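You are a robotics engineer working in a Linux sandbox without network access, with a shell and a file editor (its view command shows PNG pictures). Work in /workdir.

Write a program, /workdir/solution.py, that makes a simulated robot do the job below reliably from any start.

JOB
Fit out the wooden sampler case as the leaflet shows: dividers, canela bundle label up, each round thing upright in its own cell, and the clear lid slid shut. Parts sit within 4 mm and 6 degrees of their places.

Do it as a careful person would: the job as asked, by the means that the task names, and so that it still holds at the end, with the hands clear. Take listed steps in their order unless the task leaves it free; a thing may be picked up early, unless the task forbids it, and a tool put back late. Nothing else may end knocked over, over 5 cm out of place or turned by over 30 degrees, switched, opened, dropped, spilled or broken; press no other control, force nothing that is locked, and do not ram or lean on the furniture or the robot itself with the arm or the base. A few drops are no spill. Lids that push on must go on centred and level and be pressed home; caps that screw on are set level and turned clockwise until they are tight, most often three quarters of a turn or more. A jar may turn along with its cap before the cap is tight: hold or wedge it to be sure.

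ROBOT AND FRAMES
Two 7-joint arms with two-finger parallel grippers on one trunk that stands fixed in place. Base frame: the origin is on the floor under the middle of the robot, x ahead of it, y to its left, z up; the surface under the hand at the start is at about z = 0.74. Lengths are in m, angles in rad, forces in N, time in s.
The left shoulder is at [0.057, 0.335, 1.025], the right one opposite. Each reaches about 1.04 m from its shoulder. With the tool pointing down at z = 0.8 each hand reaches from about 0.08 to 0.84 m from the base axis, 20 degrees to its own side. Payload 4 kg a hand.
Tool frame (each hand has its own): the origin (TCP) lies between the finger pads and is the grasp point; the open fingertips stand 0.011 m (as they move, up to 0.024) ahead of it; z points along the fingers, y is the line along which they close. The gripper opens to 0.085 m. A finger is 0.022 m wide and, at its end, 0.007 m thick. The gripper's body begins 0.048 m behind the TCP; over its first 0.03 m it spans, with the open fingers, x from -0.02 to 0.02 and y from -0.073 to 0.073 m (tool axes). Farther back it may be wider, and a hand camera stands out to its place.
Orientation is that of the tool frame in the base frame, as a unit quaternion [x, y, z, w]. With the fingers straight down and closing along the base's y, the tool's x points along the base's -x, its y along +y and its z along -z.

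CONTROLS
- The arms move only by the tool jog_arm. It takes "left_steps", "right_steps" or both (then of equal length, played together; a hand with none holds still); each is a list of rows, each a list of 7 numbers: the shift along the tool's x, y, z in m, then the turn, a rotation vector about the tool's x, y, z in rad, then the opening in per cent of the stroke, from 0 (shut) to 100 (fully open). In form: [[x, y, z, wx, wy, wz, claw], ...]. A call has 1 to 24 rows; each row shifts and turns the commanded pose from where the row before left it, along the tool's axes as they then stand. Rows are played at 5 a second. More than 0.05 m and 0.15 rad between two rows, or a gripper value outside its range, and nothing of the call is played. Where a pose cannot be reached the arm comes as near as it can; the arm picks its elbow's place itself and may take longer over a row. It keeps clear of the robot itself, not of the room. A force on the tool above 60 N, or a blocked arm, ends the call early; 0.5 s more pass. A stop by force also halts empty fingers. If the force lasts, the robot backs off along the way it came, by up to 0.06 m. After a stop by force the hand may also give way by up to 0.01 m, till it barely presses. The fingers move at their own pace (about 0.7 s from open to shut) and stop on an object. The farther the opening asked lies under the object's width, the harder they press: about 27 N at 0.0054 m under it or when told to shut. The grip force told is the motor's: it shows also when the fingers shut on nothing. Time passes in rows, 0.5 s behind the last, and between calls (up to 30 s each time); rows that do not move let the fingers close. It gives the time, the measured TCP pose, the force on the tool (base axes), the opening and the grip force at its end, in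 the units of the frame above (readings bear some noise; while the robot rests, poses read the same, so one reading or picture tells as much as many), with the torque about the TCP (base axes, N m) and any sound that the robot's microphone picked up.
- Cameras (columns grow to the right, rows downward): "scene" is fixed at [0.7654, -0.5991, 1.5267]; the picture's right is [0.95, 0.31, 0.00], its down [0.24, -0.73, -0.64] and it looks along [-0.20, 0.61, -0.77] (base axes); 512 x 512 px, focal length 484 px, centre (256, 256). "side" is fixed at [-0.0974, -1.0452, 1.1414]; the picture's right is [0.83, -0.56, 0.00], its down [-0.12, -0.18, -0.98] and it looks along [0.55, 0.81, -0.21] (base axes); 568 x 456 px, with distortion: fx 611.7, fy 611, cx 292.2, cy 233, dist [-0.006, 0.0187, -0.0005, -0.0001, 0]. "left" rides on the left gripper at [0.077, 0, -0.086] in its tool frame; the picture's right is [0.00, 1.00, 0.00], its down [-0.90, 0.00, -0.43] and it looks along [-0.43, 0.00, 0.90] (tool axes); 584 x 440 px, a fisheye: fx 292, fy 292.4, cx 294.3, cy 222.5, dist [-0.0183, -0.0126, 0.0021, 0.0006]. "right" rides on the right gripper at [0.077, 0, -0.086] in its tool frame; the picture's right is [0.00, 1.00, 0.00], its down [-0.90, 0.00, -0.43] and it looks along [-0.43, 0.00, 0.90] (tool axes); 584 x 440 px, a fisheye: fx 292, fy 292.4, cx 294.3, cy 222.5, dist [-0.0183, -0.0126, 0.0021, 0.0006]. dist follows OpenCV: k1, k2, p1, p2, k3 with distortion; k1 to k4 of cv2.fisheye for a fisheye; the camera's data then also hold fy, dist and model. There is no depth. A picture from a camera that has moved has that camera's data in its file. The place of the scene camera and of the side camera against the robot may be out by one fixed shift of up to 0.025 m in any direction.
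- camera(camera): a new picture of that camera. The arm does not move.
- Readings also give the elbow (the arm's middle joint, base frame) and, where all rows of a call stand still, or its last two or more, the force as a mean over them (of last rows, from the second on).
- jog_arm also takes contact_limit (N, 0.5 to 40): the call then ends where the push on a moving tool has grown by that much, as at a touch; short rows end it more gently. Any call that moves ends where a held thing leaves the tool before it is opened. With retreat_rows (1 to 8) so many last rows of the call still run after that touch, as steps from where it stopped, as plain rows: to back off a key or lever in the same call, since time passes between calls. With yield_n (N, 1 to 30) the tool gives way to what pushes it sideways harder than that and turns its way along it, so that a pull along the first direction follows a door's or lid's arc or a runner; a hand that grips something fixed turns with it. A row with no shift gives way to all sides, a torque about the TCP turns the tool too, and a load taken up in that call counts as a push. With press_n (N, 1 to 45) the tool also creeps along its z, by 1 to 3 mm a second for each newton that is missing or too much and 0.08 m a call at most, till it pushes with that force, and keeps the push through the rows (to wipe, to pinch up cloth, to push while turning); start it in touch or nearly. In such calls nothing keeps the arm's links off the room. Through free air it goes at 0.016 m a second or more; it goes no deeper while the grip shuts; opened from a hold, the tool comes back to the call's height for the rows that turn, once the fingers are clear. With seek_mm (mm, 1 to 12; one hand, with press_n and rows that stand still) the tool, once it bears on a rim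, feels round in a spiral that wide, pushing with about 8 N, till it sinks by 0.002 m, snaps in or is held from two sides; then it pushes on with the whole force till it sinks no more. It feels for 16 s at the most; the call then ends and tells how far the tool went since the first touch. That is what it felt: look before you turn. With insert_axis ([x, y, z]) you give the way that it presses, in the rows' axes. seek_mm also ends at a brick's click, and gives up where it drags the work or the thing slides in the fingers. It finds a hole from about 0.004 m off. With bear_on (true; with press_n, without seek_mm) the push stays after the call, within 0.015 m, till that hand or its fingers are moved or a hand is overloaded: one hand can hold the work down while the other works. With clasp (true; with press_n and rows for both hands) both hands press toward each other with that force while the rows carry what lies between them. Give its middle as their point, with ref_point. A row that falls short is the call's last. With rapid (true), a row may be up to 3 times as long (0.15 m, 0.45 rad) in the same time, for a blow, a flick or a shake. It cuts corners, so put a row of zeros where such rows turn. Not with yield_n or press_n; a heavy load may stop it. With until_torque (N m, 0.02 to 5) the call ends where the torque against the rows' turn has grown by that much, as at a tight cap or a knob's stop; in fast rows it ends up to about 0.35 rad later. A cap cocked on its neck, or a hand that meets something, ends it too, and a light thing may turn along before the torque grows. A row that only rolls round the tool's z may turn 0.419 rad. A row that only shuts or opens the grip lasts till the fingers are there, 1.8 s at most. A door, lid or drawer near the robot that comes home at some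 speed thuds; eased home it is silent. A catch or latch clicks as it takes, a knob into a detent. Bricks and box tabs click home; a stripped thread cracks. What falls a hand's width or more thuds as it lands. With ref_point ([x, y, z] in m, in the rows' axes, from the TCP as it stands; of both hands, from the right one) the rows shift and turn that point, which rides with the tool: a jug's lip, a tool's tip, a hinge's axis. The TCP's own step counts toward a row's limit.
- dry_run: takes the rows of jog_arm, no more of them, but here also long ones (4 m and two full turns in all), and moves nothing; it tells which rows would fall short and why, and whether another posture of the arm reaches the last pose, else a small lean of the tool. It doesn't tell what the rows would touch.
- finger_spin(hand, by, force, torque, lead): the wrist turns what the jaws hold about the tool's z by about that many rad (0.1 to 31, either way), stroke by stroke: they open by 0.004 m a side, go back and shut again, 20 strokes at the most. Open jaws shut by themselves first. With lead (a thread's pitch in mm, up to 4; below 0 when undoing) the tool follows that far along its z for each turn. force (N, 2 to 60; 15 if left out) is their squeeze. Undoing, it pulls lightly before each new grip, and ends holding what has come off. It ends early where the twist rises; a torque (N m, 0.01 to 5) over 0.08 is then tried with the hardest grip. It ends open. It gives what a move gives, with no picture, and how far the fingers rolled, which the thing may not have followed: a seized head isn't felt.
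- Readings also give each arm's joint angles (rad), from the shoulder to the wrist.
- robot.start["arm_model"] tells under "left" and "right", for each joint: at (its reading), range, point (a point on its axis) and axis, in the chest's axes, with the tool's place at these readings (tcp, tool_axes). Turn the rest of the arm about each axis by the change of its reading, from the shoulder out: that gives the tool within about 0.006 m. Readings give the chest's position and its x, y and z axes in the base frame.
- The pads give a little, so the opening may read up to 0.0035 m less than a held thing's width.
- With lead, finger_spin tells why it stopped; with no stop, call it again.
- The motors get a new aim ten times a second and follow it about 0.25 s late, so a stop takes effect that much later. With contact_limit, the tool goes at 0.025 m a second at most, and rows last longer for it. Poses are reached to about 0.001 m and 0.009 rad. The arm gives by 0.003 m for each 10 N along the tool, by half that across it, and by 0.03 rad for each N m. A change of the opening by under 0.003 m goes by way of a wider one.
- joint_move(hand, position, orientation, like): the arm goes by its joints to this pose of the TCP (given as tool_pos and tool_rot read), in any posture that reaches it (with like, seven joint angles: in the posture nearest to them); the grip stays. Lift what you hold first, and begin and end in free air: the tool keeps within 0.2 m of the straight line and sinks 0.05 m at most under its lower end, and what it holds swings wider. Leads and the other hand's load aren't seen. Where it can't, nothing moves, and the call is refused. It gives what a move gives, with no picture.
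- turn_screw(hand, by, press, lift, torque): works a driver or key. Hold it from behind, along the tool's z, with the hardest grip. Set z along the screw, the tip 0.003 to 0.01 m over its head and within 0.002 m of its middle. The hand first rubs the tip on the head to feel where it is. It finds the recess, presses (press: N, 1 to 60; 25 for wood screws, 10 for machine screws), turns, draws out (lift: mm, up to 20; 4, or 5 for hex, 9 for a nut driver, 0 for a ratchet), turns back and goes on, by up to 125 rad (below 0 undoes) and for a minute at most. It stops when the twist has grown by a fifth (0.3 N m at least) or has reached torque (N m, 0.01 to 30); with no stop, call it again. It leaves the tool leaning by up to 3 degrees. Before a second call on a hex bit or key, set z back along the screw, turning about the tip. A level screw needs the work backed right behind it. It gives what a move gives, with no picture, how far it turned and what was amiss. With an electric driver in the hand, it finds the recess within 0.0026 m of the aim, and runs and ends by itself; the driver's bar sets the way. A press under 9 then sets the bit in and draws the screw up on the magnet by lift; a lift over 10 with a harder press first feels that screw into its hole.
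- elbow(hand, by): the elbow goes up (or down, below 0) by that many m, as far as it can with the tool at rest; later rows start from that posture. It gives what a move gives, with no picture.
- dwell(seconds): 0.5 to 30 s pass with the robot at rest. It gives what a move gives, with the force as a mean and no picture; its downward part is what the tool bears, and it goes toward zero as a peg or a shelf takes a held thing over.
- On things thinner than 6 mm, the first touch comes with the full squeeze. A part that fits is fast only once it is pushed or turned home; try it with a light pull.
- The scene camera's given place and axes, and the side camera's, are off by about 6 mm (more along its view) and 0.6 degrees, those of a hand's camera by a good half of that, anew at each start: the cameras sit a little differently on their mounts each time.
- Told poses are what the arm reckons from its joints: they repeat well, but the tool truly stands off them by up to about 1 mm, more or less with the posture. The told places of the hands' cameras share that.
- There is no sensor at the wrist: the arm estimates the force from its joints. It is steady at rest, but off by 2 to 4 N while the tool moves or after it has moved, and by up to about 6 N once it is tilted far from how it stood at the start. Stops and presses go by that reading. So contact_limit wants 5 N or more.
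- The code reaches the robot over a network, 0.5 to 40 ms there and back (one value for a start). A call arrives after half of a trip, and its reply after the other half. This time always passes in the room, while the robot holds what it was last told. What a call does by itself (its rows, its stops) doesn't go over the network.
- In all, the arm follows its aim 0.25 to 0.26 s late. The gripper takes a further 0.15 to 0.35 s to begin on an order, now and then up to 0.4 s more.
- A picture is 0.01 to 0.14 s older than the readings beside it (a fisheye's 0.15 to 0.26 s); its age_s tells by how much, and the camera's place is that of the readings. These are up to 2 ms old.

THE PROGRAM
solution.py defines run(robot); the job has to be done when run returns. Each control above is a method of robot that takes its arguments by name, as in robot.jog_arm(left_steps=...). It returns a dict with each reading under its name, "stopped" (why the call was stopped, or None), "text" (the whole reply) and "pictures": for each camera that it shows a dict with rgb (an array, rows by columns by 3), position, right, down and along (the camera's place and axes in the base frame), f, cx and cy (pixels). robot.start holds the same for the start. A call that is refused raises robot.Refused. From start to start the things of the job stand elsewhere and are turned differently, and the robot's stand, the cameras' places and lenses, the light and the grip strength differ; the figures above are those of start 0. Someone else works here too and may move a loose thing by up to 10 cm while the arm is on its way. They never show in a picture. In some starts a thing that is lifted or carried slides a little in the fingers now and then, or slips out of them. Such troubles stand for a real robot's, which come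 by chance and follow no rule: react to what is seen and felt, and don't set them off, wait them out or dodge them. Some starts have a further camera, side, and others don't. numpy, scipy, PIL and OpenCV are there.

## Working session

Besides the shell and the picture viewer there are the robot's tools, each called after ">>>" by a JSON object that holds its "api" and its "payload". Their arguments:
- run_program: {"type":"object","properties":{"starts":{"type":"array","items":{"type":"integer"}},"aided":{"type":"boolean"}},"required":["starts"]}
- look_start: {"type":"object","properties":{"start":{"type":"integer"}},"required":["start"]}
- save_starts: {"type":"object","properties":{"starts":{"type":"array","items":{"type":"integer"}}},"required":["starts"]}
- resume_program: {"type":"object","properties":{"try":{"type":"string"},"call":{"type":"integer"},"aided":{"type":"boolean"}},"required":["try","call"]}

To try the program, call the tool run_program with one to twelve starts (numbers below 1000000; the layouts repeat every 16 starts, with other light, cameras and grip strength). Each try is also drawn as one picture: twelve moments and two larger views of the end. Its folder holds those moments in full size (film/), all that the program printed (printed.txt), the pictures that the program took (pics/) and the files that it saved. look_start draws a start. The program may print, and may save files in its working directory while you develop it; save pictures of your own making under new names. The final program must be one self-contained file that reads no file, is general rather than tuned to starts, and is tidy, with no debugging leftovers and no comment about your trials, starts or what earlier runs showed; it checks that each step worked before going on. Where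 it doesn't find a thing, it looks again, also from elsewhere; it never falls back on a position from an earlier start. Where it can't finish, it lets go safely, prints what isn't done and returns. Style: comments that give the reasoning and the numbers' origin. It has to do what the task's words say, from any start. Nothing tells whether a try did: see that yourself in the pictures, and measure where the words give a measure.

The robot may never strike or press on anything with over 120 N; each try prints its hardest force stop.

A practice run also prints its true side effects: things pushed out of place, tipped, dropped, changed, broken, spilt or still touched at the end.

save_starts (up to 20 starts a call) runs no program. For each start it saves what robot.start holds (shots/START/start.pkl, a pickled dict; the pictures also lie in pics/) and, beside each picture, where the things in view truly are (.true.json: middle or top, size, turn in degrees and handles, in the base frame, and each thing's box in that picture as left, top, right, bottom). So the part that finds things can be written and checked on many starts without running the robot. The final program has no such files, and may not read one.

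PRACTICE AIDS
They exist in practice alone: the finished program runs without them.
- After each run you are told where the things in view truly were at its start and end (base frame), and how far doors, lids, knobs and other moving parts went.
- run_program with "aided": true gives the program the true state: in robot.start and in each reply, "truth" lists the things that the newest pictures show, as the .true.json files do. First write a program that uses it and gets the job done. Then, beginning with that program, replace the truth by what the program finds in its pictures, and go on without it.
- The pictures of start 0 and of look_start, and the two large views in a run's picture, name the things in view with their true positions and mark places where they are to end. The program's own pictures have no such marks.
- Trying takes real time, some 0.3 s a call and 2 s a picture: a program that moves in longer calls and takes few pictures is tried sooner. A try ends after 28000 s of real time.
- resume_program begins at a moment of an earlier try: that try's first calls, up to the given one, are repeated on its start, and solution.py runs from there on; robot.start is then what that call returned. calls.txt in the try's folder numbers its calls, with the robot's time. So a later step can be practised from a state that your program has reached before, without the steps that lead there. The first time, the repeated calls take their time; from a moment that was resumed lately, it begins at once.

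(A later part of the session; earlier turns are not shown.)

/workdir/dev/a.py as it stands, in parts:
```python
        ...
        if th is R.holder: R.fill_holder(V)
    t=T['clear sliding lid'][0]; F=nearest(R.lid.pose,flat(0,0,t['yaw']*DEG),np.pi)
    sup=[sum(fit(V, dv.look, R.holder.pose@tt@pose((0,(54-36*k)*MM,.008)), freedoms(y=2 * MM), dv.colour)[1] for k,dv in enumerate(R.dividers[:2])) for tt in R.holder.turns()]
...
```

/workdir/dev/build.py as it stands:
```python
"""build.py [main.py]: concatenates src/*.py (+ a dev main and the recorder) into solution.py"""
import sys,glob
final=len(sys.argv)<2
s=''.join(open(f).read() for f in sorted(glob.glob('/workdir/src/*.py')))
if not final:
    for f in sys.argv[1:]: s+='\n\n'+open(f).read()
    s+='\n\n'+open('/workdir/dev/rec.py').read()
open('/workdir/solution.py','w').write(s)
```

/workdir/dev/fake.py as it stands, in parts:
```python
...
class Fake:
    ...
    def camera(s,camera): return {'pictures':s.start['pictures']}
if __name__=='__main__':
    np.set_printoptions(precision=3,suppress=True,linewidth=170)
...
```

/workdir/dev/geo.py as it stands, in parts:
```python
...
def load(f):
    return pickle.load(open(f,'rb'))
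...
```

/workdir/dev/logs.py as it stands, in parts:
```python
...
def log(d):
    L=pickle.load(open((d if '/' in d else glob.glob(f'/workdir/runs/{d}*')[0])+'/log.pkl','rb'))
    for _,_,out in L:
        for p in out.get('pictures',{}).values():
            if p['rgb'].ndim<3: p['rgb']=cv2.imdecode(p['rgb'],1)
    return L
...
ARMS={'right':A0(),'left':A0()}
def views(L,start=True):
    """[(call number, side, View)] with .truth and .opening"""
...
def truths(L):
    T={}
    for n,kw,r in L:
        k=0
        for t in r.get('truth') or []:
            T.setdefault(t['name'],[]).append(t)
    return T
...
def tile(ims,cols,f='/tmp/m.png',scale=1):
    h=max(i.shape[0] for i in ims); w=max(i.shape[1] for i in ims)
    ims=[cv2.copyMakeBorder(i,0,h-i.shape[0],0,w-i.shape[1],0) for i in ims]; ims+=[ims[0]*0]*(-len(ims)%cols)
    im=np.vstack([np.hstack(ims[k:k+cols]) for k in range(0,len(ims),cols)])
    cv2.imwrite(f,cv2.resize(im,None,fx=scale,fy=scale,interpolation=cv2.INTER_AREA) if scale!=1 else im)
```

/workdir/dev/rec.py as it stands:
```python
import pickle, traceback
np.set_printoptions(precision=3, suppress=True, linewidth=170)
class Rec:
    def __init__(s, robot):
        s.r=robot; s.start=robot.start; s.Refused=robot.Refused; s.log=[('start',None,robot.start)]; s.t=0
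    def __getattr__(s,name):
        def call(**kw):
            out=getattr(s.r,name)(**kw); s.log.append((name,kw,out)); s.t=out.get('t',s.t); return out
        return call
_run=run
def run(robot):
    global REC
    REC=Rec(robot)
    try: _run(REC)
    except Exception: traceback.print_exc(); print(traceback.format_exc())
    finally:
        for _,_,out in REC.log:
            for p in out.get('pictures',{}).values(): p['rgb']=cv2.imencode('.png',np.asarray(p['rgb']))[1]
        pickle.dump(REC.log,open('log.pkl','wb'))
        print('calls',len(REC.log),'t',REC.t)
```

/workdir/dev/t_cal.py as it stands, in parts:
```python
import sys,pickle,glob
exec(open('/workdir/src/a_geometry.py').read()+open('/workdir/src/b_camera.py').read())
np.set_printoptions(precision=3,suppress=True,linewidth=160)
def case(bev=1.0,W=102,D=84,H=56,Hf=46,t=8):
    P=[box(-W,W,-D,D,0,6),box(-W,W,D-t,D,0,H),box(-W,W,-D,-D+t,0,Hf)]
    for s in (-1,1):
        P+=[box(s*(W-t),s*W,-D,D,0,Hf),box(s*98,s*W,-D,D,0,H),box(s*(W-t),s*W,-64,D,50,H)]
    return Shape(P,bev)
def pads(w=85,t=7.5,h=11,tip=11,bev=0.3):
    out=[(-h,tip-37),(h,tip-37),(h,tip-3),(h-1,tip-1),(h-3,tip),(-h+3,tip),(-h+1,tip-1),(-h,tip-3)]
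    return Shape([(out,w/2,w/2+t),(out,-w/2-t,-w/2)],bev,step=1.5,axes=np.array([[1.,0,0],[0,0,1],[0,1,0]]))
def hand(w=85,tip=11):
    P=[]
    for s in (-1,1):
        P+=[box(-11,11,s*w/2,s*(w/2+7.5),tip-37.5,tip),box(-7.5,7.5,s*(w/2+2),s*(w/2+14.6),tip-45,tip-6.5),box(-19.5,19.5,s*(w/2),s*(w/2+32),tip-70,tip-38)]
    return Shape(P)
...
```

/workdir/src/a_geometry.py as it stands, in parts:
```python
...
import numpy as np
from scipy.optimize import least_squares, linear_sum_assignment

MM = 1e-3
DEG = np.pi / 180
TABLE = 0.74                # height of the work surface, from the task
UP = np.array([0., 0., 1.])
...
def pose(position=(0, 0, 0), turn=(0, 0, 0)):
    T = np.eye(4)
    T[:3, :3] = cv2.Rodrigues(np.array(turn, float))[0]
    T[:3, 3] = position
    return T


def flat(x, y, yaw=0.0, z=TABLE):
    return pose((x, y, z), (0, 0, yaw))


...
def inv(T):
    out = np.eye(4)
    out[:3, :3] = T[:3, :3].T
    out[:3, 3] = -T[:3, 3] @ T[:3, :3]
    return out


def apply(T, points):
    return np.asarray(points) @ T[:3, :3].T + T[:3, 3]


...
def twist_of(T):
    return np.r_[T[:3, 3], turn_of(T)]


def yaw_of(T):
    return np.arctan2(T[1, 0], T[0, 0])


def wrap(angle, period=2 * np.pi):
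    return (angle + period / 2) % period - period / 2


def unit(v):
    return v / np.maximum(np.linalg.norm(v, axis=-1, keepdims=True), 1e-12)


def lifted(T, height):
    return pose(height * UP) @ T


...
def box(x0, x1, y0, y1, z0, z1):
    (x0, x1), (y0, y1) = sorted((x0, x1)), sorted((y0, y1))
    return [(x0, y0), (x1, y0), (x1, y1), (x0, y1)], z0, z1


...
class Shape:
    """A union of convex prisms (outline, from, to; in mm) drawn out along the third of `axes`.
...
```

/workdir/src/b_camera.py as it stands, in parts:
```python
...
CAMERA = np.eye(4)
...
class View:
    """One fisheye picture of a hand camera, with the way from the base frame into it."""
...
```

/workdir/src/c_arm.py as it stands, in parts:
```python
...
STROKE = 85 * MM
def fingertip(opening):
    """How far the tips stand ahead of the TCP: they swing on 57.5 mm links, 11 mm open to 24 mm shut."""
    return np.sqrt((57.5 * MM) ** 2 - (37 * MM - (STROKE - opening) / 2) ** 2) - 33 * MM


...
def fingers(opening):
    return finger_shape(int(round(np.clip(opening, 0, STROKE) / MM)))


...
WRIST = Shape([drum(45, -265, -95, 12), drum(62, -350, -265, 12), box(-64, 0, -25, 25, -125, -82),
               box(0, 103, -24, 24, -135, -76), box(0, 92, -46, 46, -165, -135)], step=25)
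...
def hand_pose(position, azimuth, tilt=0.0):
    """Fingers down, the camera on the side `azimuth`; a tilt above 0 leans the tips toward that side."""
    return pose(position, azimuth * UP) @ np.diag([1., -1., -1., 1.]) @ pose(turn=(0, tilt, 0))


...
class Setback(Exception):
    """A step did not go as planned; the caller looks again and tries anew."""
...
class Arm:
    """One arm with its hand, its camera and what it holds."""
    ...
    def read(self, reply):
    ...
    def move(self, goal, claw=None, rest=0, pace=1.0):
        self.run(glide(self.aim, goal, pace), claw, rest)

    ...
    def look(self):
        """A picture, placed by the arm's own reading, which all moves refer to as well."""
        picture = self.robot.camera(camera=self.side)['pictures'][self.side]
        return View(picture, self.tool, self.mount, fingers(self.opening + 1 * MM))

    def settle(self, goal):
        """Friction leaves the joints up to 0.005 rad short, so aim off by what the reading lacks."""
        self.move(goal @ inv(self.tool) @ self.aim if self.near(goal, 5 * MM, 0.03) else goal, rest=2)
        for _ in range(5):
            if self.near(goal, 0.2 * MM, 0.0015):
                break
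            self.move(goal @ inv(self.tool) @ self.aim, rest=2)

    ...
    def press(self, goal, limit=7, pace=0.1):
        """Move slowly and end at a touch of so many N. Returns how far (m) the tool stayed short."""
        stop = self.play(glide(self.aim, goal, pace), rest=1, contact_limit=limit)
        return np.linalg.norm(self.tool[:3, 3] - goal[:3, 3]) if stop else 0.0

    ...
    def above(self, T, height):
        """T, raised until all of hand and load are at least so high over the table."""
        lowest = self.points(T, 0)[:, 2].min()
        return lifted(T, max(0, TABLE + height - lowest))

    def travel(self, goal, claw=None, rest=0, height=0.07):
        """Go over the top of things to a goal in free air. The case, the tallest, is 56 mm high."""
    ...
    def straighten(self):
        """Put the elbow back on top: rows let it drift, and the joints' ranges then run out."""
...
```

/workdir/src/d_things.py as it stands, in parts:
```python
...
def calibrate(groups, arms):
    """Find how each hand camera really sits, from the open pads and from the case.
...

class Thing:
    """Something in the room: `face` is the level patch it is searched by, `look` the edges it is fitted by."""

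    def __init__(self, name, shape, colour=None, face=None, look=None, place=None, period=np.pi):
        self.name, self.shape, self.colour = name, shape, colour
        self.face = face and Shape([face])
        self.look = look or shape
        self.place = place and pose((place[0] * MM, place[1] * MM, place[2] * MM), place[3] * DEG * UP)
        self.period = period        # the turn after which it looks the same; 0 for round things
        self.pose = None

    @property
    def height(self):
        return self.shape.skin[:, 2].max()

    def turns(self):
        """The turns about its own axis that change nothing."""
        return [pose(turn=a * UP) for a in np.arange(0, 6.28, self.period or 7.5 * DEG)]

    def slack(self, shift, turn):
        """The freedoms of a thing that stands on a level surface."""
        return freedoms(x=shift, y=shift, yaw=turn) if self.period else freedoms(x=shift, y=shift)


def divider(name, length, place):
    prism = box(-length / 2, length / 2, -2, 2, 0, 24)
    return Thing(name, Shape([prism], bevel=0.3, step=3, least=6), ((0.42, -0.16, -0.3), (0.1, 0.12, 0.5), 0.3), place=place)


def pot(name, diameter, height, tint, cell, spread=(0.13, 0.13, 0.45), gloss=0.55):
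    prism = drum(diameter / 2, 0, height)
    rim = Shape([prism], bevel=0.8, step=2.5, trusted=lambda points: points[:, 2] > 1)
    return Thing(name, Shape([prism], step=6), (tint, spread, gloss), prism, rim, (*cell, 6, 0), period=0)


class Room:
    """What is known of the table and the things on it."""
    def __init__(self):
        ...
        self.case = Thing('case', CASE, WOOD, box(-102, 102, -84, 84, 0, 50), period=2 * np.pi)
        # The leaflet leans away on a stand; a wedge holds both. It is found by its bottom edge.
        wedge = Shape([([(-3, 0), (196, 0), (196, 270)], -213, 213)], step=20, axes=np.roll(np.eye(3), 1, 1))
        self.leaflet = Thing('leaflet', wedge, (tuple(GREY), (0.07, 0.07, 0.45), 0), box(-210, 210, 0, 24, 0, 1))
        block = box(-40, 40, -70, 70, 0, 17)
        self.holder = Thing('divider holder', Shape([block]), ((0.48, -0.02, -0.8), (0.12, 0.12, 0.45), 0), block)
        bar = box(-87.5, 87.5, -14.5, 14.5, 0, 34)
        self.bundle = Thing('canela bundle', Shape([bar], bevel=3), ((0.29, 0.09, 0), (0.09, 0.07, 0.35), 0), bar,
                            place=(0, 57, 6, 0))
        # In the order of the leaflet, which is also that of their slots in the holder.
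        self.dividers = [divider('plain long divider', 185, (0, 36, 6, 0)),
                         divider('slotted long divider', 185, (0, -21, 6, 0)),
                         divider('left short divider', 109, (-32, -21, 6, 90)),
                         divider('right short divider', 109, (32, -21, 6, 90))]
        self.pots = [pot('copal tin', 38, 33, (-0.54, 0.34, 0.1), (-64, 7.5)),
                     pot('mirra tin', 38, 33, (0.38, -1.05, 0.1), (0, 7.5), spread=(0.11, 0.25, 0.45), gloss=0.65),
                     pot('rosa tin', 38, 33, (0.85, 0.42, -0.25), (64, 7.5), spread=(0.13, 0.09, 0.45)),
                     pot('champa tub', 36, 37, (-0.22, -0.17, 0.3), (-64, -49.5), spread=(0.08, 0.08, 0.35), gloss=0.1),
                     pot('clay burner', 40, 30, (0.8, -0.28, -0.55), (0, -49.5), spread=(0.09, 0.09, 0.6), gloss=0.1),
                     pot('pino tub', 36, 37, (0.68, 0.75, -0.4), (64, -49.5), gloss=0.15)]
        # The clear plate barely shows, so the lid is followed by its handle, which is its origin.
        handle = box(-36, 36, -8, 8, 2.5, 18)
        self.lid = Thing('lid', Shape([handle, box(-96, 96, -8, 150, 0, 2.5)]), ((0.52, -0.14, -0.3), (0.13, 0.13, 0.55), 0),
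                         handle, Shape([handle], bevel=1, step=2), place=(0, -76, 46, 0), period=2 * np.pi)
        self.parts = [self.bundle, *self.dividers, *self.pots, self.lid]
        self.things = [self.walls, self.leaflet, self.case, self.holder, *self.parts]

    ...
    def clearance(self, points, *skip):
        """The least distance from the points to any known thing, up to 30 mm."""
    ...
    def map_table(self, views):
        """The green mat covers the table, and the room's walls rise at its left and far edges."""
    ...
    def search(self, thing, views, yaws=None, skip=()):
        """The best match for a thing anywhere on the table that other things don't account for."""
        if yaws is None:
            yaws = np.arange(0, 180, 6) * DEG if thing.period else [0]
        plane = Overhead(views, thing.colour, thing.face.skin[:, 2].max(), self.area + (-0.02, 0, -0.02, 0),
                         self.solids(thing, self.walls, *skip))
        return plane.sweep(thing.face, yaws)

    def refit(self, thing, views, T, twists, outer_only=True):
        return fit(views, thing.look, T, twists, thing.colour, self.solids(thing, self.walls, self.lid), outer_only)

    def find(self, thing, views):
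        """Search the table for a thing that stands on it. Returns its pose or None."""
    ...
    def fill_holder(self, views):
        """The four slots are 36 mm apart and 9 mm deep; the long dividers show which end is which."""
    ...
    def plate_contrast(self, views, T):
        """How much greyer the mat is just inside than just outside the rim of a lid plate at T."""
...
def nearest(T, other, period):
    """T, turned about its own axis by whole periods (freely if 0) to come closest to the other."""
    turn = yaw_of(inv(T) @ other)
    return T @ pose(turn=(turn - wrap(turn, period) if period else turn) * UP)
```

View /workdir/start0/pics/000_scene.png

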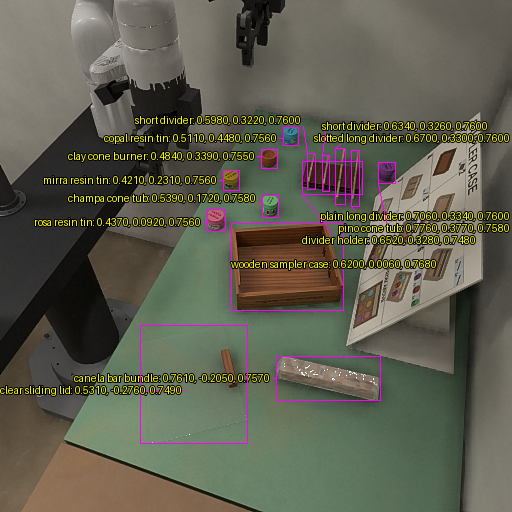

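```bash
cd /workdir; cat > dev/rooms.py <<'E'
"""Rooms as the survey logs give them (cached), for offline planning tests."""
from logs import *
import os
def survey_room(k):
    d=glob.glob(f'/workdir/runs/00[78]_start{32+k}')[0]
    L=log(d); T=truths(L); V=views(L); R=Room(); arms=list(ARMS.values())
    R.map_table(V)
    for th in [R.case,R.leaflet,R.holder,*R.pots,R.bundle,R.lid]:
        if th is R.leaflet: th.pose=R.search(th,V,np.arange(-99,-80,1.5)*DEG)[1]; continue
        th.pose=R.find(th,V)
        if th is R.case: g=[[V,th.pose]]; calibrate(g,arms); th.pose=g[0][1]; R.map_table(V)
        if th is R.holder: R.fill_holder(V)
    R.case.pose=nearest(R.case.pose,flat(0,0,T['wooden sampler case'][0]['yaw']*DEG),np.pi)
    R.lid.pose=nearest(R.lid.pose,flat(0,0,T['clear sliding lid'][0]['yaw']*DEG),np.pi)
    return dict(area=R.area,poses=[t.pose for t in R.things],start={k:v for k,v in L[0][2].items() if k!='pictures'})
if not os.path.exists('/workdir/dev/rooms.pkl'): pickle.dump([survey_room(k) for k in range(16)],open('/workdir/dev/rooms.pkl','wb'))
ROOMS=pickle.load(open('/workdir/dev/rooms.pkl','rb'))
def fill(R,k):
    R.area=ROOMS[k]['area']; far,left=R.area[[1,3]]/MM
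    R.walls.shape=Shape([box(0,1500,left,1200,0,900),box(far,1500,-1200,1200,0,900)],step=500)
    for t,T in zip(R.things,ROOMS[k]['poses']): t.pose=T.copy()
    return R
def draw(R,label='',s=380,extra=()):
    im=np.full((int(.85*s),int(1.25*s),3),255,np.uint8)
    P=lambda p:np.int32(np.stack([(0.65-np.asarray(p)[...,1])*s,(1.1-np.asarray(p)[...,0])*s],-1))
    a=R.area; cv2.rectangle(im,tuple(P((a[0],a[2]))),tuple(P((a[1],a[3]))),(200,235,200),-1)
    for y in(-.335,.335): cv2.circle(im,tuple(P((.057,y))),int(.72*s),(200,200,200),1)
    for t in R.things[1:]:
        if t.pose is None: continue
        for part in t.shape.parts: cv2.polylines(im,[cv2.convexHull(P(apply(t.pose,part)))],True,(0,0,0) if t is not R.lid else (255,0,0),1)
    cv2.arrowedLine(im,tuple(P(R.case.pose[:3,3])),tuple(P(apply(R.case.pose,(0,-.235,0)))),(0,0,255),1)
    for T in extra:
        for part in CASE.parts[:1]: cv2.polylines(im,[cv2.convexHull(P(apply(T,part)))],True,(255,0,255),1)
        cv2.arrowedLine(im,tuple(P(T[:3,3])),tuple(P(apply(T,(0,-.235,0)))),(255,0,255),1)
    cv2.putText(im,str(label),(4,18),0,.6,(0,0,0),2)
    return im
if __name__=='__main__':
    tile([draw(fill(Room(),k),k) for k in range(16)],4)
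    for k in range(16): R=fill(Room(),k); print(k,R.area,R.case.pose[:2,3],round(yaw_of(R.case.pose)/DEG),R.leaflet.pose[:2,3])
E
python3 dev/rooms.py
```

```text
0 [ 0.375  0.993 -0.435  0.561] [0.619 0.006] 24 [0.772 0.085]
1 [ 0.372  0.993 -0.387  0.612] [0.519 0.108] -64 [0.778 0.118]
2 [ 0.375  0.996 -0.486  0.513] [0.68  0.021] -92 [0.79  0.013]
3 [ 0.276  0.894 -0.489  0.513] [0.561 0.012] -94 [0.673 0.007]
4 [ 0.324  0.945 -0.435  0.561] [0.444 0.056] 179 [0.721 0.133]
5 [ 0.276  0.894 -0.486  0.513] [ 0.561 -0.024] -95 [0.688 0.01 ]
6 [ 0.426  1.047 -0.486  0.513] [ 0.721 -0.025] -94 [0.844 0.013]
7 [ 0.276  0.894 -0.486  0.513] [0.546 0.013] -90 [0.688 0.01 ]
8 [ 0.423  1.044 -0.435  0.561] [0.662 0.054] -14 [0.841 0.064]
9 [ 0.324  0.945 -0.435  0.564] [0.593 0.042] -100 [0.721 0.037]
10 [ 0.372  0.99  -0.387  0.612] [0.634 0.074] -178 [0.787 0.115]
11 [ 0.375  0.993 -0.486  0.51 ] [0.661 0.042] 180 [0.79  0.013]
12 [ 0.327  0.945 -0.486  0.513] [ 0.614 -0.013] 93 [0.739 0.013]
13 [ 0.372  0.996 -0.438  0.561] [0.653 0.053] -89 [ 0.757 -0.035]
14 [ 0.276  0.894 -0.486  0.51 ] [0.565 0.062] -179 [0.688 0.013]
15 [ 0.372  0.996 -0.438  0.564] [0.659 0.079] 74 [0.79  0.064]
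```

View /tmp/m.png

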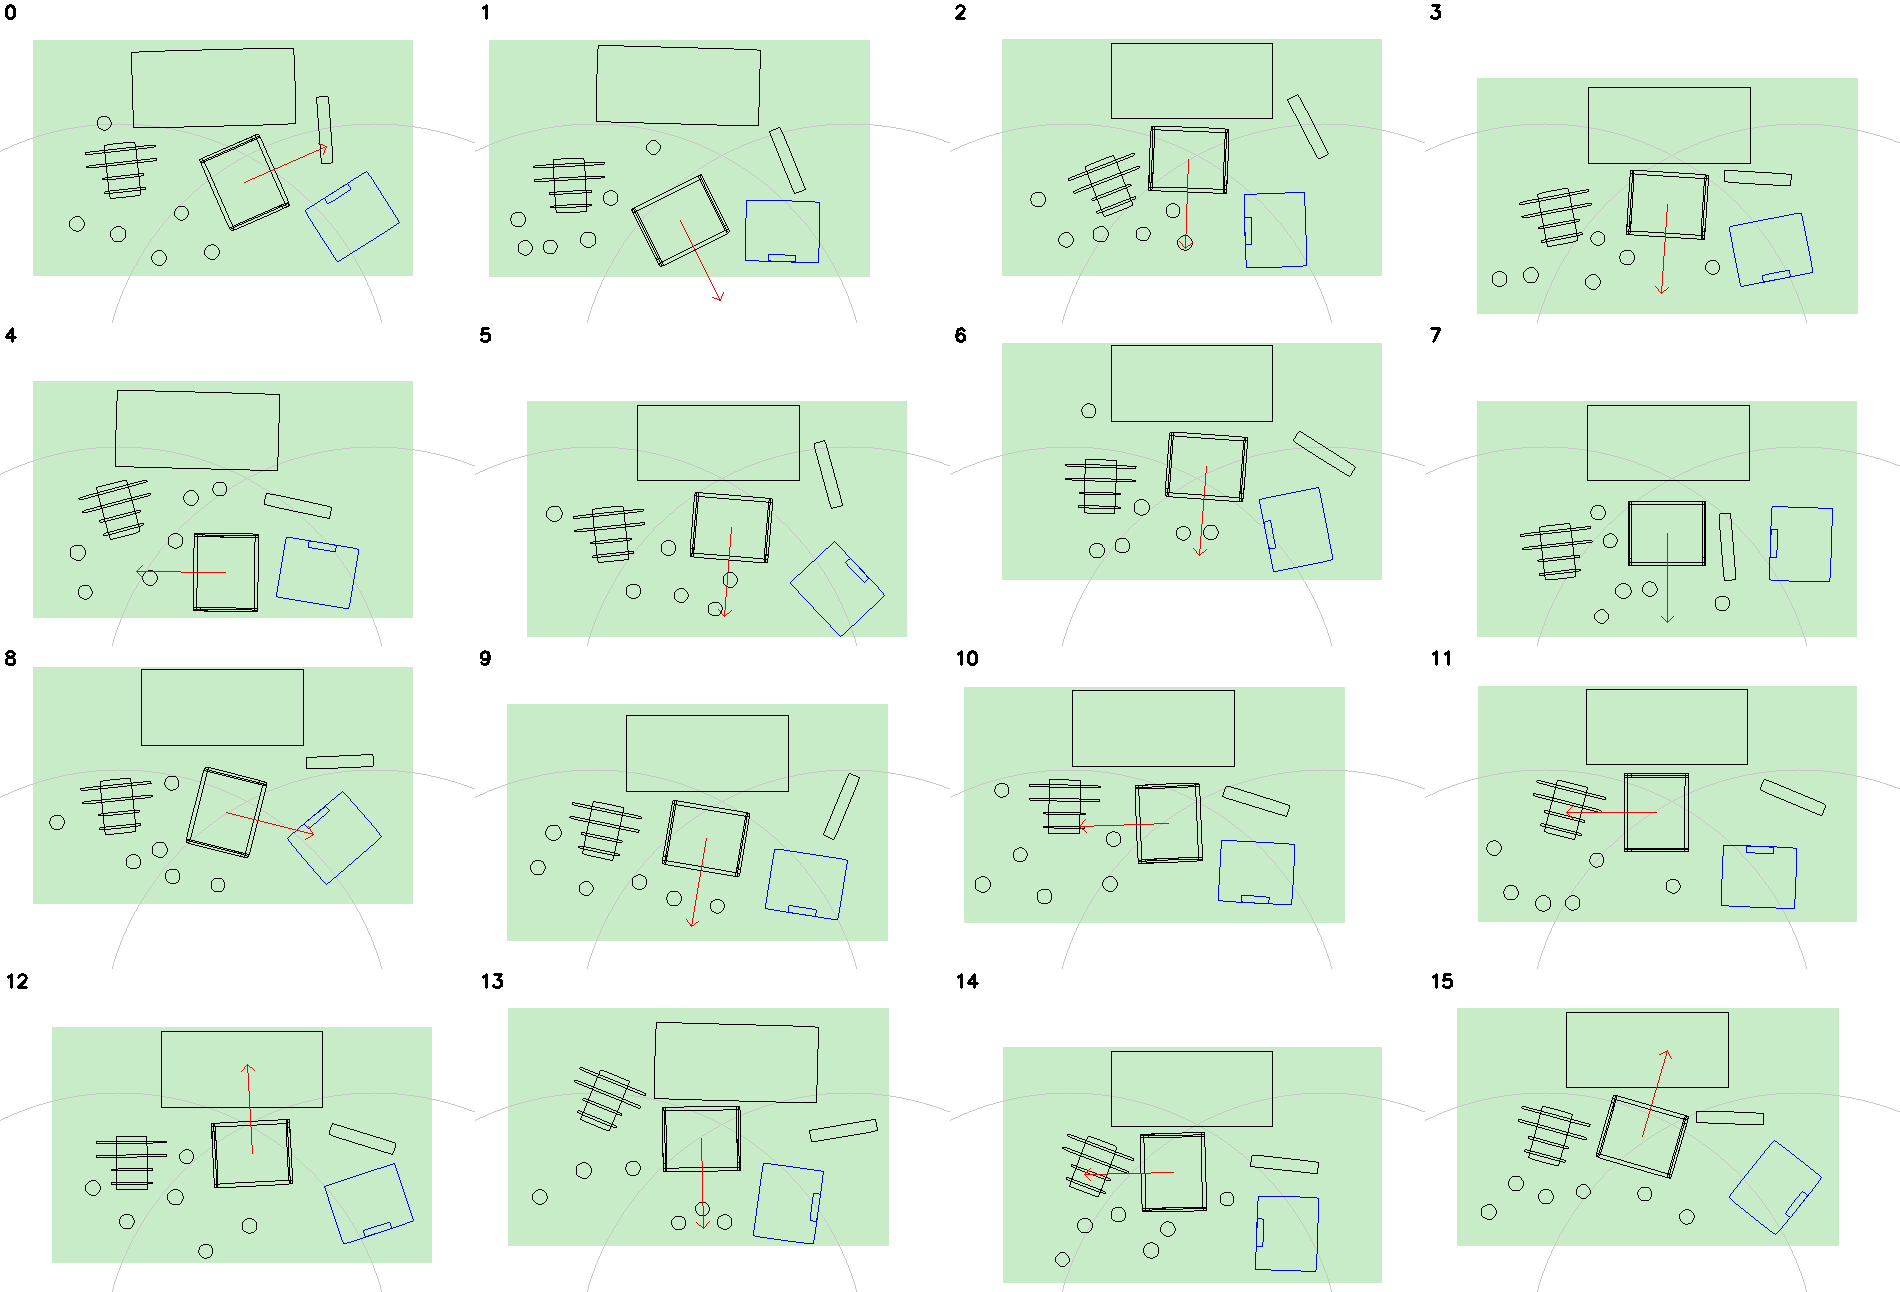

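```bash
cd /workdir; python3 - <<'E'
import re
s=open('src/d_things.py').read()
s=s.replace('''class Thing:
    """Something in the room: `face` is the level patch it is searched by, `look` the edges it is fitted by."""

    def __init__(self, name, shape, colour=None, face=None, look=None, place=None, period=np.pi):
        self.name, self.shape, self.colour = name, shape, colour
''','''class Hold:
    """How a part is held (mm): its width between the pads, how far the tips reach below its top,
    how far its middle lies toward the camera, and how far off its place it is let go."""

    def __init__(self, width, depth, ahead=0, release=(0, 0, 0)):
        self.width, self.depth, self.ahead = width * MM, depth * MM, ahead * MM
        self.release = pose(np.array(release) * MM)


class Thing:
    """Something in the room: `face` is the level patch it is searched by, `look` the edges it is fitted by."""

    def __init__(self, name, shape, colour=None, face=None, look=None, place=None, period=np.pi, hold=None):
        self.name, self.shape, self.colour, self.hold = name, shape, colour, hold
''')
s=s.replace('''    def slack(self''','''    def grip(self, tilt):
        """The tool in the thing's frame; a tilted pad's lower corner keeps to the hold's depth."""
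        tips = (-self.hold.ahead, 0, self.height - self.hold.depth + 11 * MM * abs(np.sin(tilt)))
        return hand_pose(tips, 0, tilt) @ pose((0, 0, -fingertip(self.hold.width)))

    def slack(self''')
s=s.replace('''def divider(name, length, place):
    prism = box(-length / 2, length / 2, -2, 2, 0, 24)
    return Thing(name, Shape([prism], bevel=0.3, step=3, least=6), ((0.42, -0.16, -0.3), (0.1, 0.12, 0.5), 0.3), place=place)
''','''def divider(name, length, place, depth=12, drop=1):
    # Held with one end right under the camera, where a slide along the pads shows best.
    return Thing(name, Shape([box(-length / 2, length / 2, -2, 2, 0, 24)], bevel=0.3, step=3, least=6),
                 ((0.42, -0.16, -0.3), (0.1, 0.12, 0.5), 0.3), place=place,
                 hold=Hold(4, depth, 78 - length / 2, (0, 0, drop)))
''')
s=s.replace('''    return Thing(name, Shape([prism], step=6), (tint, spread, gloss), prism, rim, (*cell, 6, 0), period=0)''',
'''    # The cells leave no room for the fingers, so the tips stay 1.5 mm above the dividers (30 mm).
    return Thing(name, Shape([prism], step=6), (tint, spread, gloss), prism, rim, (*cell, 6, 0), period=0,
                 hold=Hold(diameter, height - 23, release=(0, 0, 2.5)))''')
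s=s.replace("place=(0, 57, 6, 0))","place=(0, 57, 6, 0), hold=Hold(29, 21, release=(0, -13, 0.5)))")
s=s.replace("(0, 36, 6, 0)),","(0, 36, 6, 0), depth=6, drop=16.5),")
s=s.replace("place=(0, -76, 46, 0), period=2 * np.pi)","place=(0, -76, 46, 0), period=2 * np.pi,\n                         hold=Hold(16, 13.5))")
open('src/d_things.py','w').write(s)
s=open('src/a_geometry.py').read()
s=s.replace(", linear_sum_assignment","")
open('src/a_geometry.py','w').write(s)
E
cat > src/e_plan.py <<'E'


# ---------------------------------------------------------------- choosing hand and grip

TILTS = np.array([0, 10, -10, 20, -20]) * DEG
SPARE = 16 * MM             # how much wider than a part the fingers come down over it
LID_TRAVEL = 146 * MM       # from the nose on the ledge, 8 mm short of the lips, to shut


class Way:
    """One way to carry a part: the arm, the tool in the part's frame, the part's turn at the pick,
    the hand's lean there, and where the part is let go in the case's frame."""

    def __init__(self, cost, arm, grip, turn, lean, spot):
        self.cost, self.arm, self.grip, self.turn, self.lean, self.spot = cost, arm, grip, turn, lean, spot

    def pick(self, part):
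        return leaning(part.pose @ self.turn @ self.grip, self.lean, part.hold.width)


def leaning(T, lean, opening):
    """The tool, leant sideways about its fingertips."""
    tips = pose((0, 0, fingertip(opening)))
    return T @ tips @ pose(turn=(lean, 0, 0)) @ inv(tips)


def burden(arm, T, opening, *skip):
    """What it costs to come down to a pose: the arm's strain and the lack of room for the hand."""
    strain = arm.strain(lifted(T, 0.06))
    if strain == np.inf or arm.room.clearance(apply(T, WRIST.skin), *skip) < 10 * MM:
        return np.inf
    gap = arm.room.clearance(apply(T, fingers(opening).skin), *skip)
    return strain + 3 * MM / gap if gap > 0.3 * MM else np.inf


def best_pick(arm, part, grip):
    """(cost, turn, lean) of the easiest way to take a part with this grip."""
    # A light part rights itself between the pads, so a hand at its limit may lean a little.
    for leans in ([0], [-3 * DEG, 3 * DEG], [-6 * DEG, 6 * DEG]):
        options = [(burden(arm, leaning(part.pose @ turn @ grip, lean, part.hold.width), part.hold.width + SPARE, part)
                    + 20 * abs(lean), turn, lean) for turn in part.turns()[::1 if part.period else 2] for lean in leans]
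        best = min(options, key=lambda option: option[0])
        if best[0] < np.inf:
            break
    return best


def best_spot(arm, part, grip):
    """(cost, pose in the case's frame) of the easiest way to set a part in with this grip."""
    case, opening = arm.room.case.pose, part.hold.width + 2 * MM
    options = []
    # In a corner cell the outer finger needs the pot a little toward the middle of the case.
    inward = -unit(np.sign(part.place[:3, 3] - (0, 7.5 * MM, 0)) * (1, 1, 0))
    for shift, turn in itertools.product([0] if part.period else [0, 1 * MM, 2 * MM], part.turns()):
        spot = pose(shift * inward) @ part.hold.release @ part.place @ turn
        cost = burden(arm, case @ spot @ grip, opening, part) + shift / MM
        if part is arm.room.lid:
            spot = pose((0, -LID_TRAVEL, 0)) @ spot
            cost = max(cost, burden(arm, case @ spot @ grip, opening, part))
            if arm.room.clearance(apply(case @ spot, part.shape.skin), part, arm.room.case) < 5 * MM:
                cost = np.inf
        options.append((cost, spot))
    return min(options, key=lambda option: option[0])


def choose(room, part):
    """The easiest way to bring a part from where it stands to its place, or None."""
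    best = None
    for tilt, arm in itertools.product(TILTS, room.arms):
        if best and best.cost < 6 * abs(tilt):
            break
        grip = part.grip(tilt)
        pick, turn, lean = best_pick(arm, part, grip)
        if pick < np.inf:
            place, spot = best_spot(arm, part, grip)
            cost = pick + place + 6 * abs(tilt)
            if cost < (best.cost if best else np.inf):
                best = Way(cost, arm, grip, turn, lean, spot)
    return best
E
cat > dev/a.py <<'E'
from rooms import *
from fake import Fake
import time
for k in range(16):
    R=fill(Room(),k); r=Fake(ROOMS[k]['start'],G); R.arms=[Arm(r,s,R) for s in('right','left')]; out=[]; t0=time.time()
    for p in R.parts:
        w=choose(R,p)
        if w is None: out.append('-----------')
        else: out.append('%s%4.1f t%+03d%s%s'%(w.arm.side[0],w.cost,round(np.arcsin(w.grip[0,2])/DEG),'L' if w.lean else ' ',' '))
        if k==7 and w: print(p.name,twist_of(inv(p.place)@w.spot)*[1e3,1e3,1e3,1,1,57.3],R.clearance(apply(R.case.pose@w.spot@w.grip,fingers(p.hold.width+2*MM).skin),p)*1e3)
        p.pose=R.case.pose@p.place
    print('%2d'%k,' '.join(out),'%.0fs'%(time.time()-t0))
E
python3 dev/a.py
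```

```text
 0 r 4.1 t+00   l 7.9 t+00   l 2.5 t+00   l 2.0 t+00   l 2.4 t+00   l 2.4 t+00   l 1.9 t+00   l 3.2 t+00   l 5.1 t+20   l 3.3 t+00   l 5.1 t+20   ----------- 7s
 1 r 3.2 t+00   l 7.8 t+00   l 1.9 t+00   l 1.9 t+00   l 2.0 t+00   l 2.4 t+00   l 2.0 t+00   l 2.4 t+00   l 5.2 t-20   l 2.3 t+00   l 5.0 t+20   ----------- 7s
 2 r 9.9 t+20   l10.0 t-10   l 2.4 t+00   l 1.9 t+00   l 2.3 t+00   l 3.0 t+00   l 2.9 t+10   r 3.3 t+00   l 5.5 t+00   l 2.3 t+00   r 5.6 t+00   ----------- 8s
 3 r 2.8 t+00   l 7.8 t+00   l 1.9 t+00   l 1.9 t+00   l 1.9 t+00   l 2.3 t+00   l 1.8 t+00   l 3.6 t-10   l 5.1 t-20   l 2.3 t+00   r 5.0 t-20   ----------- 11s
 4 r 2.5 t+00   l 7.7 t+00   l 1.8 t+00   l 1.9 t+00   l 1.9 t+00   l 2.3 t+00   l 1.9 t+00   l 2.4 t+00   r 5.0 t+20   l 2.3 t+00   l 5.0 t-20   ----------- 10s
 5 r 2.6 t+00   l 7.9 t+00   l 1.9 t+00   l 1.9 t+00   l 1.9 t+00   l 2.3 t+00   l 1.9 t+00   r 2.4 t+00   r 5.1 t+20   l 3.5 t+00L  l 5.1 t-20   ----------- 11s
 6 ----------- ----------- l 4.3 t-10   l 3.0 t+00   l 3.6 t+10   l 4.4 t+10   l 4.0 t+20   r 3.9 t+10   l 9.2 t+20   l 3.5 t+10   r 5.9 t+00   ----------- 5s
canela bundle [  0.    -13.      0.5     0.     -0.    180.013] 1.6675262780820252
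plain long divider [ 0.   0.  16.5  0.   0.   0. ] 0.4477529437466876
slotted long divider [0. 0. 1. 0. 0. 0.] 12.947752943746732
left short divider [0. 0. 1. 0. 0. 0.] 10.500000000000066
right short divider [0. 0. 1. 0. 0. 0.] 10.500000000000066
copal tin [  0.     0.     2.5    0.     0.   142.51] 1.751043476954227
mirra tin [ 0.     0.     2.5    0.     0.    90.007] 2.500000000000004
rosa tin [ 0.     0.     2.5    0.     0.    37.503] 1.751043476954227
champa tub [ 0.     0.     2.5    0.     0.    52.504] 1.3273346884607184
clay burner [ 0.     0.     2.5    0.     0.    60.004] 1.7702381733456716
pino tub [  0.      0.      2.5     0.      0.    127.509] 1.3273346884607462
 7 r 3.5 t+00   l 7.8 t+00   l 1.9 t+00   l 1.9 t+00   l 1.9 t+00   r 2.3 t+00   l 2.0 t+00   l 2.4 t+00   l 5.1 t-20   l 2.3 t+00   l 5.1 t-20   ----------- 12s
 8 r12.8 t+20L  l 9.1 t+00   l 2.7 t+00   l 2.1 t+00   l 3.1 t+00   l 2.4 t+00   l 2.4 t+00   l 4.6 t-10   l 5.5 t-10   l 3.1 t+00   l 5.3 t+20   ----------- 7s
 9 r 3.3 t+00   l 7.9 t+00   l 2.0 t+00   l 1.9 t+00   l 1.9 t+00   l 2.4 t+00   l 1.9 t+00   l 2.4 t+00   l 5.1 t-20   l 2.4 t+00   l 5.1 t-20   ----------- 9s
10 r 3.3 t+00   l 8.6 t+00   l 2.0 t+00   l 2.1 t+00   l 2.0 t+00   l 3.3 t+00   l 2.0 t+00   l 2.3 t+00   l 5.2 t+20   l 4.7 t-20   l 5.2 t-20   ----------- 6s
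11 r 3.4 t+00   l 9.3 t+10   l 2.5 t+00   l 2.8 t+00   l 2.0 t+00   l 4.0 t+10   l 2.5 t+00   l 4.9 t-20   r 5.7 t+20   l 2.5 t+00   l 5.4 t-10   ----------- 6s
12 r 2.6 t+00   l 7.8 t+00   l 2.4 t+00   l 2.4 t+00   l 2.0 t+00   l 3.1 t+00   l 1.9 t+00   l 2.4 t+00   l 5.0 t+20   l 3.3 t+00   r 5.0 t+20   ----------- 8s
13 r 9.9 t+20   l11.3 t-20   l 3.2 t+00   l 2.4 t+00   l 2.0 t+00   l 2.4 t+00   l 2.2 t+00   r 3.1 t+00   l 5.4 t-10   l 2.4 t+00   l 5.5 t+00   ----------- 9s
14 r 2.6 t+00   l 7.7 t+00   l 1.9 t+00   l 2.0 t+00   l 1.9 t+00   l 2.4 t+00   l 1.9 t+00   l 2.3 t+00   l 5.1 t-20   l 2.3 t+00   r 5.1 t+20   ----------- 11s
15 r 4.1 t+00   l 8.0 t+00   l 2.5 t+00   l 2.1 t+00   l 2.0 t+00   l 2.6 t+00   l 1.9 t+00   l 2.4 t+00   l 5.0 t+20   l 3.4 t+10   l 5.0 t+20   ----------- 7s
```

```bash
cd /workdir; python3 - <<'E'
s=open('src/e_plan.py').read()
s=s.replace("part.shape.skin), part, arm.room.case) < 5 * MM:","part.shape.skin), arm.room.case, *arm.room.parts) < 5 * MM:")
open('src/e_plan.py','w').write(s)
E
cat > src/f_job.py <<'E'


# ---------------------------------------------------------------- the job

class Job:
    def __init__(self, robot):
        self.robot, self.room = robot, Room()
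        self.right, self.left = self.room.arms = [Arm(robot, side, self.room) for side in ('right', 'left')]

    # ------------------------------------------------------------ looking

    def park(self, arm):
        """Near its own shoulder's side of the table, where the other arm never has to work."""
        spot = (0.41, 0.38, 1.05) if arm is self.left else (0.40, -0.42, 1.05)
        if np.linalg.norm(arm.aim[:3, 3] - spot) > 0.02:
            arm.travel(hand_pose(spot, 0))

    def engage(self, arm):
        self.park(self.left if arm is self.right else self.right)
        return arm

    def survey(self):
        """Pictures of the whole table from 0.3 m above it; each camera looks back under its hand."""
        views = []
        for arm, x, y, azimuth in ((self.right, 0.56, -0.2, 90), (self.left, 0.56, 0.28, -90),
                                   (self.left, 0.55, 0.28, 0), (self.right, 0.58, -0.05, 0)):
            if len(views) == 3:
                self.engage(arm)
            arm.travel(hand_pose((x, y, 1.05), azimuth * DEG), claw=STROKE)
            arm.straighten()
            arm.run([], rest=2)
            views.append(arm.look())
        return views

    def take_stock(self):
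        room = self.room
        views = [View(self.robot.start['pictures'][arm.side], arm.tool, arm.mount, fingers(STROKE)) for arm in room.arms]
        views += self.survey()
        room.map_table(views)
        group = [views, room.find(room.case, views)]
        calibrate([group], room.arms)
        room.case.pose = group[1]
        room.map_table(views)
        room.leaflet.pose = room.search(room.leaflet, views, np.arange(-99, -80, 1.5) * DEG)[1]
        room.holder.pose = room.find(room.holder, views)
        room.fill_holder(views)
        for part in (*room.pots, room.bundle, room.lid):
            part.pose = room.find(part, views)
        room.lid.pose = max((room.lid.pose @ pose(turn=a * UP) for a in (0, np.pi)),
                            key=lambda T: room.plate_contrast(views, T))
        self.study_case(group)

    def vantage(self, arm, spot, height):
        """The easiest pose that puts the arm's camera over a spot with the TCP so high over the table."""
        poses = [hand_pose((*spot[:2], TABLE + height), a) @ pose((-CAMERA[0, 3], 0, 0)) for a in np.arange(24) * 15 * DEG]
        return min(poses, key=lambda T: burden(arm, T, STROKE))

    def study_case(self, group):
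        """Close pictures by both hands: they tell the case's front from its back and calibrate the cameras."""
        room, case, groups = self.room, self.room.case, [group]
        for arm in room.arms:
            self.engage(arm)
            poses = [case.pose @ hand_pose((0, y, 0.13), a) @ pose((-x, 0, 0))
                     for y in (-0.06, 0.06) for x in (0.04,) for a in np.arange(24) * 15 * DEG]
            arm.travel(min(poses, key=lambda T: burden(arm, T, STROKE)), rest=2)
            views = [arm.look()]
            fits = [room.refit(case, views, case.pose @ pose(turn=a * UP), case.slack(10 * MM, 3 * DEG)) for a in (0, np.pi)]
            print('case', [round(f[1], 2) for f in fits])
            groups.append([views, max(fits, key=lambda f: f[1])[0]])
            case.pose = groups[-1][1]
        group[1] = nearest(group[1], case.pose, np.pi)
        print('misfit', calibrate(groups, room.arms))
        case.pose = groups[-1][1]

    def watch(self, thing, view):
        """Note where a thing stands now. Returns how far that is from where it was thought to be."""
        T, agree = self.room.refit(thing, [view], thing.pose, thing.slack(8 * MM, 4 * DEG))
        note('watch', thing, T, agree)
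        if agree < 0.6:
            T = self.room.find(thing, [view])
            if T is None:
                raise Setback(f'the {thing.name} is not where it was')
        moved = np.linalg.norm(apply(T, thing.shape.skin) - apply(thing.pose, thing.shape.skin), axis=1).max()
        self.room.put(thing, T)
        return moved

    def check_load(self, arm, view):
        """Measure how the load sits along the pads."""
        part = arm.load
        along = np.r_[arm.grasp[0, :3] * (1, 1, 0), 0, 0, 0] * 4 * MM
        T, agree = fit([view], part.look, part.pose, np.array([along]), part.colour)
        note('load', part, T, agree)
        if agree > 0.5:
            part.pose, arm.grasp = T, inv(arm.tool) @ T

    # ------------------------------------------------------------ taking and setting down

    def fetch(self, part):
        hold = part.hold
        for _ in range(4):
            way = choose(self.room, part)
            arm = self.engage(way.arm)
            arm.travel(lifted(way.pick(part), hold.depth + 25 * MM), claw=hold.width + SPARE, rest=2)
            if self.watch(part, arm.look()) < 10 * MM:
                break
        goal = way.pick(part)
        arm.settle(lifted(goal, hold.depth + 4 * MM))
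        if arm.press(goal @ inv(lifted(goal, hold.depth + 4 * MM)) @ arm.aim) > 2 * MM:
            raise Setback(f'the fingers met something above the {part.name}')
        arm.grip(0)
        print('grip', part.name, arm.opening)
        if not hold.width - 3.5 * MM < arm.opening < hold.width + 2 * MM:
            raise Setback(f'the {part.name} is not in the fingers')
        # The pads centre the part and square it; along them it stays where it stood.
        arm.load, arm.grasp = part, inv(way.grip)
        arm.grasp[[0, 2], 3] = (inv(arm.tool) @ part.pose)[[0, 2], 3]
        arm.move(lifted(arm.aim, 20 * MM), pace=0.3)
        return way

    def bring(self, way, rises):
        """Carry the load over its spot and lower it in stages, measuring at each."""
        arm, case = way.arm, self.room.case

        def goal(rise):
            return lifted(case.pose @ way.spot, rise) @ inv(arm.grasp)

        arm.travel(goal(rises[0]), rest=2)
        for rise in rises:
            for _ in range(4):
                arm.settle(goal(rise))
                view = arm.look()
                moved = self.watch(case, view)
                self.check_load(arm, view)
                if moved < 3 * MM:
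                    break
            arm.settle(goal(rise))
        return goal

    def lower(self, arm, goal):
        short = arm.press(goal @ inv(arm.tool) @ arm.aim, pace=0.05)
        note('lowered', arm.load, goal @ arm.grasp, short)
        return short

    def let_go(self, arm, place):
        part = arm.load
        arm.grip(part.hold.width + 2.5 * MM)
        arm.load, part.pose = None, place
        arm.move(arm.above(arm.aim, 0.065), pace=0.3)

    def set_in(self, part):
        way = self.fetch(part)
        arm, case = way.arm, self.room.case
        foot = way.spot[2, 3]
        goal = self.bring(way, [RIM + 4 * MM - foot, 33 * MM - foot])
        if part in self.room.dividers:
            arm.settle(goal(25 * MM - foot))
        self.lower(arm, goal(0))
        arm.look()
        self.let_go(arm, flat(0, 0, z=FLOOR - foot) @ case.pose @ way.spot)
        if part is self.room.bundle:
            self.push_bundle(arm)
        arm.run([], rest=1)
        view = arm.look()
        self.watch(case, view)
        self.watch(part, view)

    def push_bundle(self, arm):
        """The fingers need room behind the bundle, so it is set down short and pushed to the back."""
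        case, bundle = self.room.case, self.room.bundle

        def tool(y, azimuth):
            # The open fingers' edges, 11 mm from the TCP, bear on its face, 14.5 mm from its middle.
            return case.pose @ hand_pose((0, y - 25.5 * MM, 12 * MM + fingertip(STROKE)), azimuth)

        azimuth = min((np.pi / 2, -np.pi / 2), key=lambda a: burden(arm, tool(bundle.place[1, 3], a), STROKE, bundle))
        start = tool(apply(inv(case.pose), bundle.pose[:3, 3])[1] - 7 * MM, azimuth)
        arm.travel(lifted(start, 0.055), claw=STROKE, rest=2)
        view = arm.look()
        self.watch(case, view)
        self.watch(bundle, view)
        arm.press(start)
        arm.move(tool(bundle.place[1, 3], azimuth), pace=0.05, rest=1)
        arm.move(tool(bundle.place[1, 3] - 5 * MM, azimuth))
        bundle.pose = case.pose @ nearest(bundle.place, inv(case.pose) @ bundle.pose, np.pi)
        arm.move(arm.above(arm.aim, 0.065))

    def slide_lid(self):
        lid, case = self.room.lid, self.room.case
        way = self.fetch(lid)
        arm = way.arm
        goal = self.bring(way, [20 * MM])
        self.lower(arm, goal(0.7 * MM))
        arm.look()
        way.spot = pose((0, LID_TRAVEL, 0)) @ way.spot
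        print('short', arm.press(goal(0.7 * MM) @ inv(arm.tool) @ arm.aim, pace=0.1))
        arm.look()
        self.let_go(arm, case.pose @ lid.place)
        arm.look()


def note(what, thing, T, value):
    pass


def run(robot):
    job = Job(robot)
    job.take_stock()
    for part in job.room.parts[:-1]:
        job.set_in(part)
    job.slide_lid()
E
cat > dev/notes.py <<'E'
NAMES={'case':'wooden sampler case','canela bundle':'canela bar bundle','copal tin':'copal resin tin','mirra tin':'mirra resin tin','rosa tin':'rosa resin tin','champa tub':'champa cone tub','pino tub':'pino cone tub','clay burner':'clay cone burner','lid':'clear sliding lid','left short divider':'short divider','right short divider':'short divider'}
NOTES=[]
_init=Job.__init__
def _keep(s,robot):
    global JOB
    JOB=s; _init(s,robot)
Job.__init__=_keep
def note(what,thing,T,value):
    d=twist_of(inv(thing.pose)@T)*[1e3,1e3,1e3,1/DEG,1/DEG,1/DEG]
    line='%3d %-7s %-12s %.3f d[%s]'%(len(REC.log)-1,what,thing.name[:12],value,' '.join('%5.1f'%x for x in d))
    ts=[t for t in REC.log[-1][2].get('truth') or [] if t['name']==NAMES.get(thing.name,thing.name)]
    if ts and what!='lowered':
        c=apply(T,thing.shape.middle); t=min(ts,key=lambda t:np.linalg.norm(t['centre']-c))
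        e=(c-t['centre'])@T[:3,:3]*1e3; line+=' err[%5.1f %5.1f %5.1f] yaw %4.0f tilt %s'%(*e,wrap(yaw_of(T)/DEG-t['yaw'],90),t['tilt'])
    NOTES.append(line)
    open('notes.txt','a').write(line+'\n')
E
python3 dev/build.py dev/notes.py
```

```text
(no output)
```

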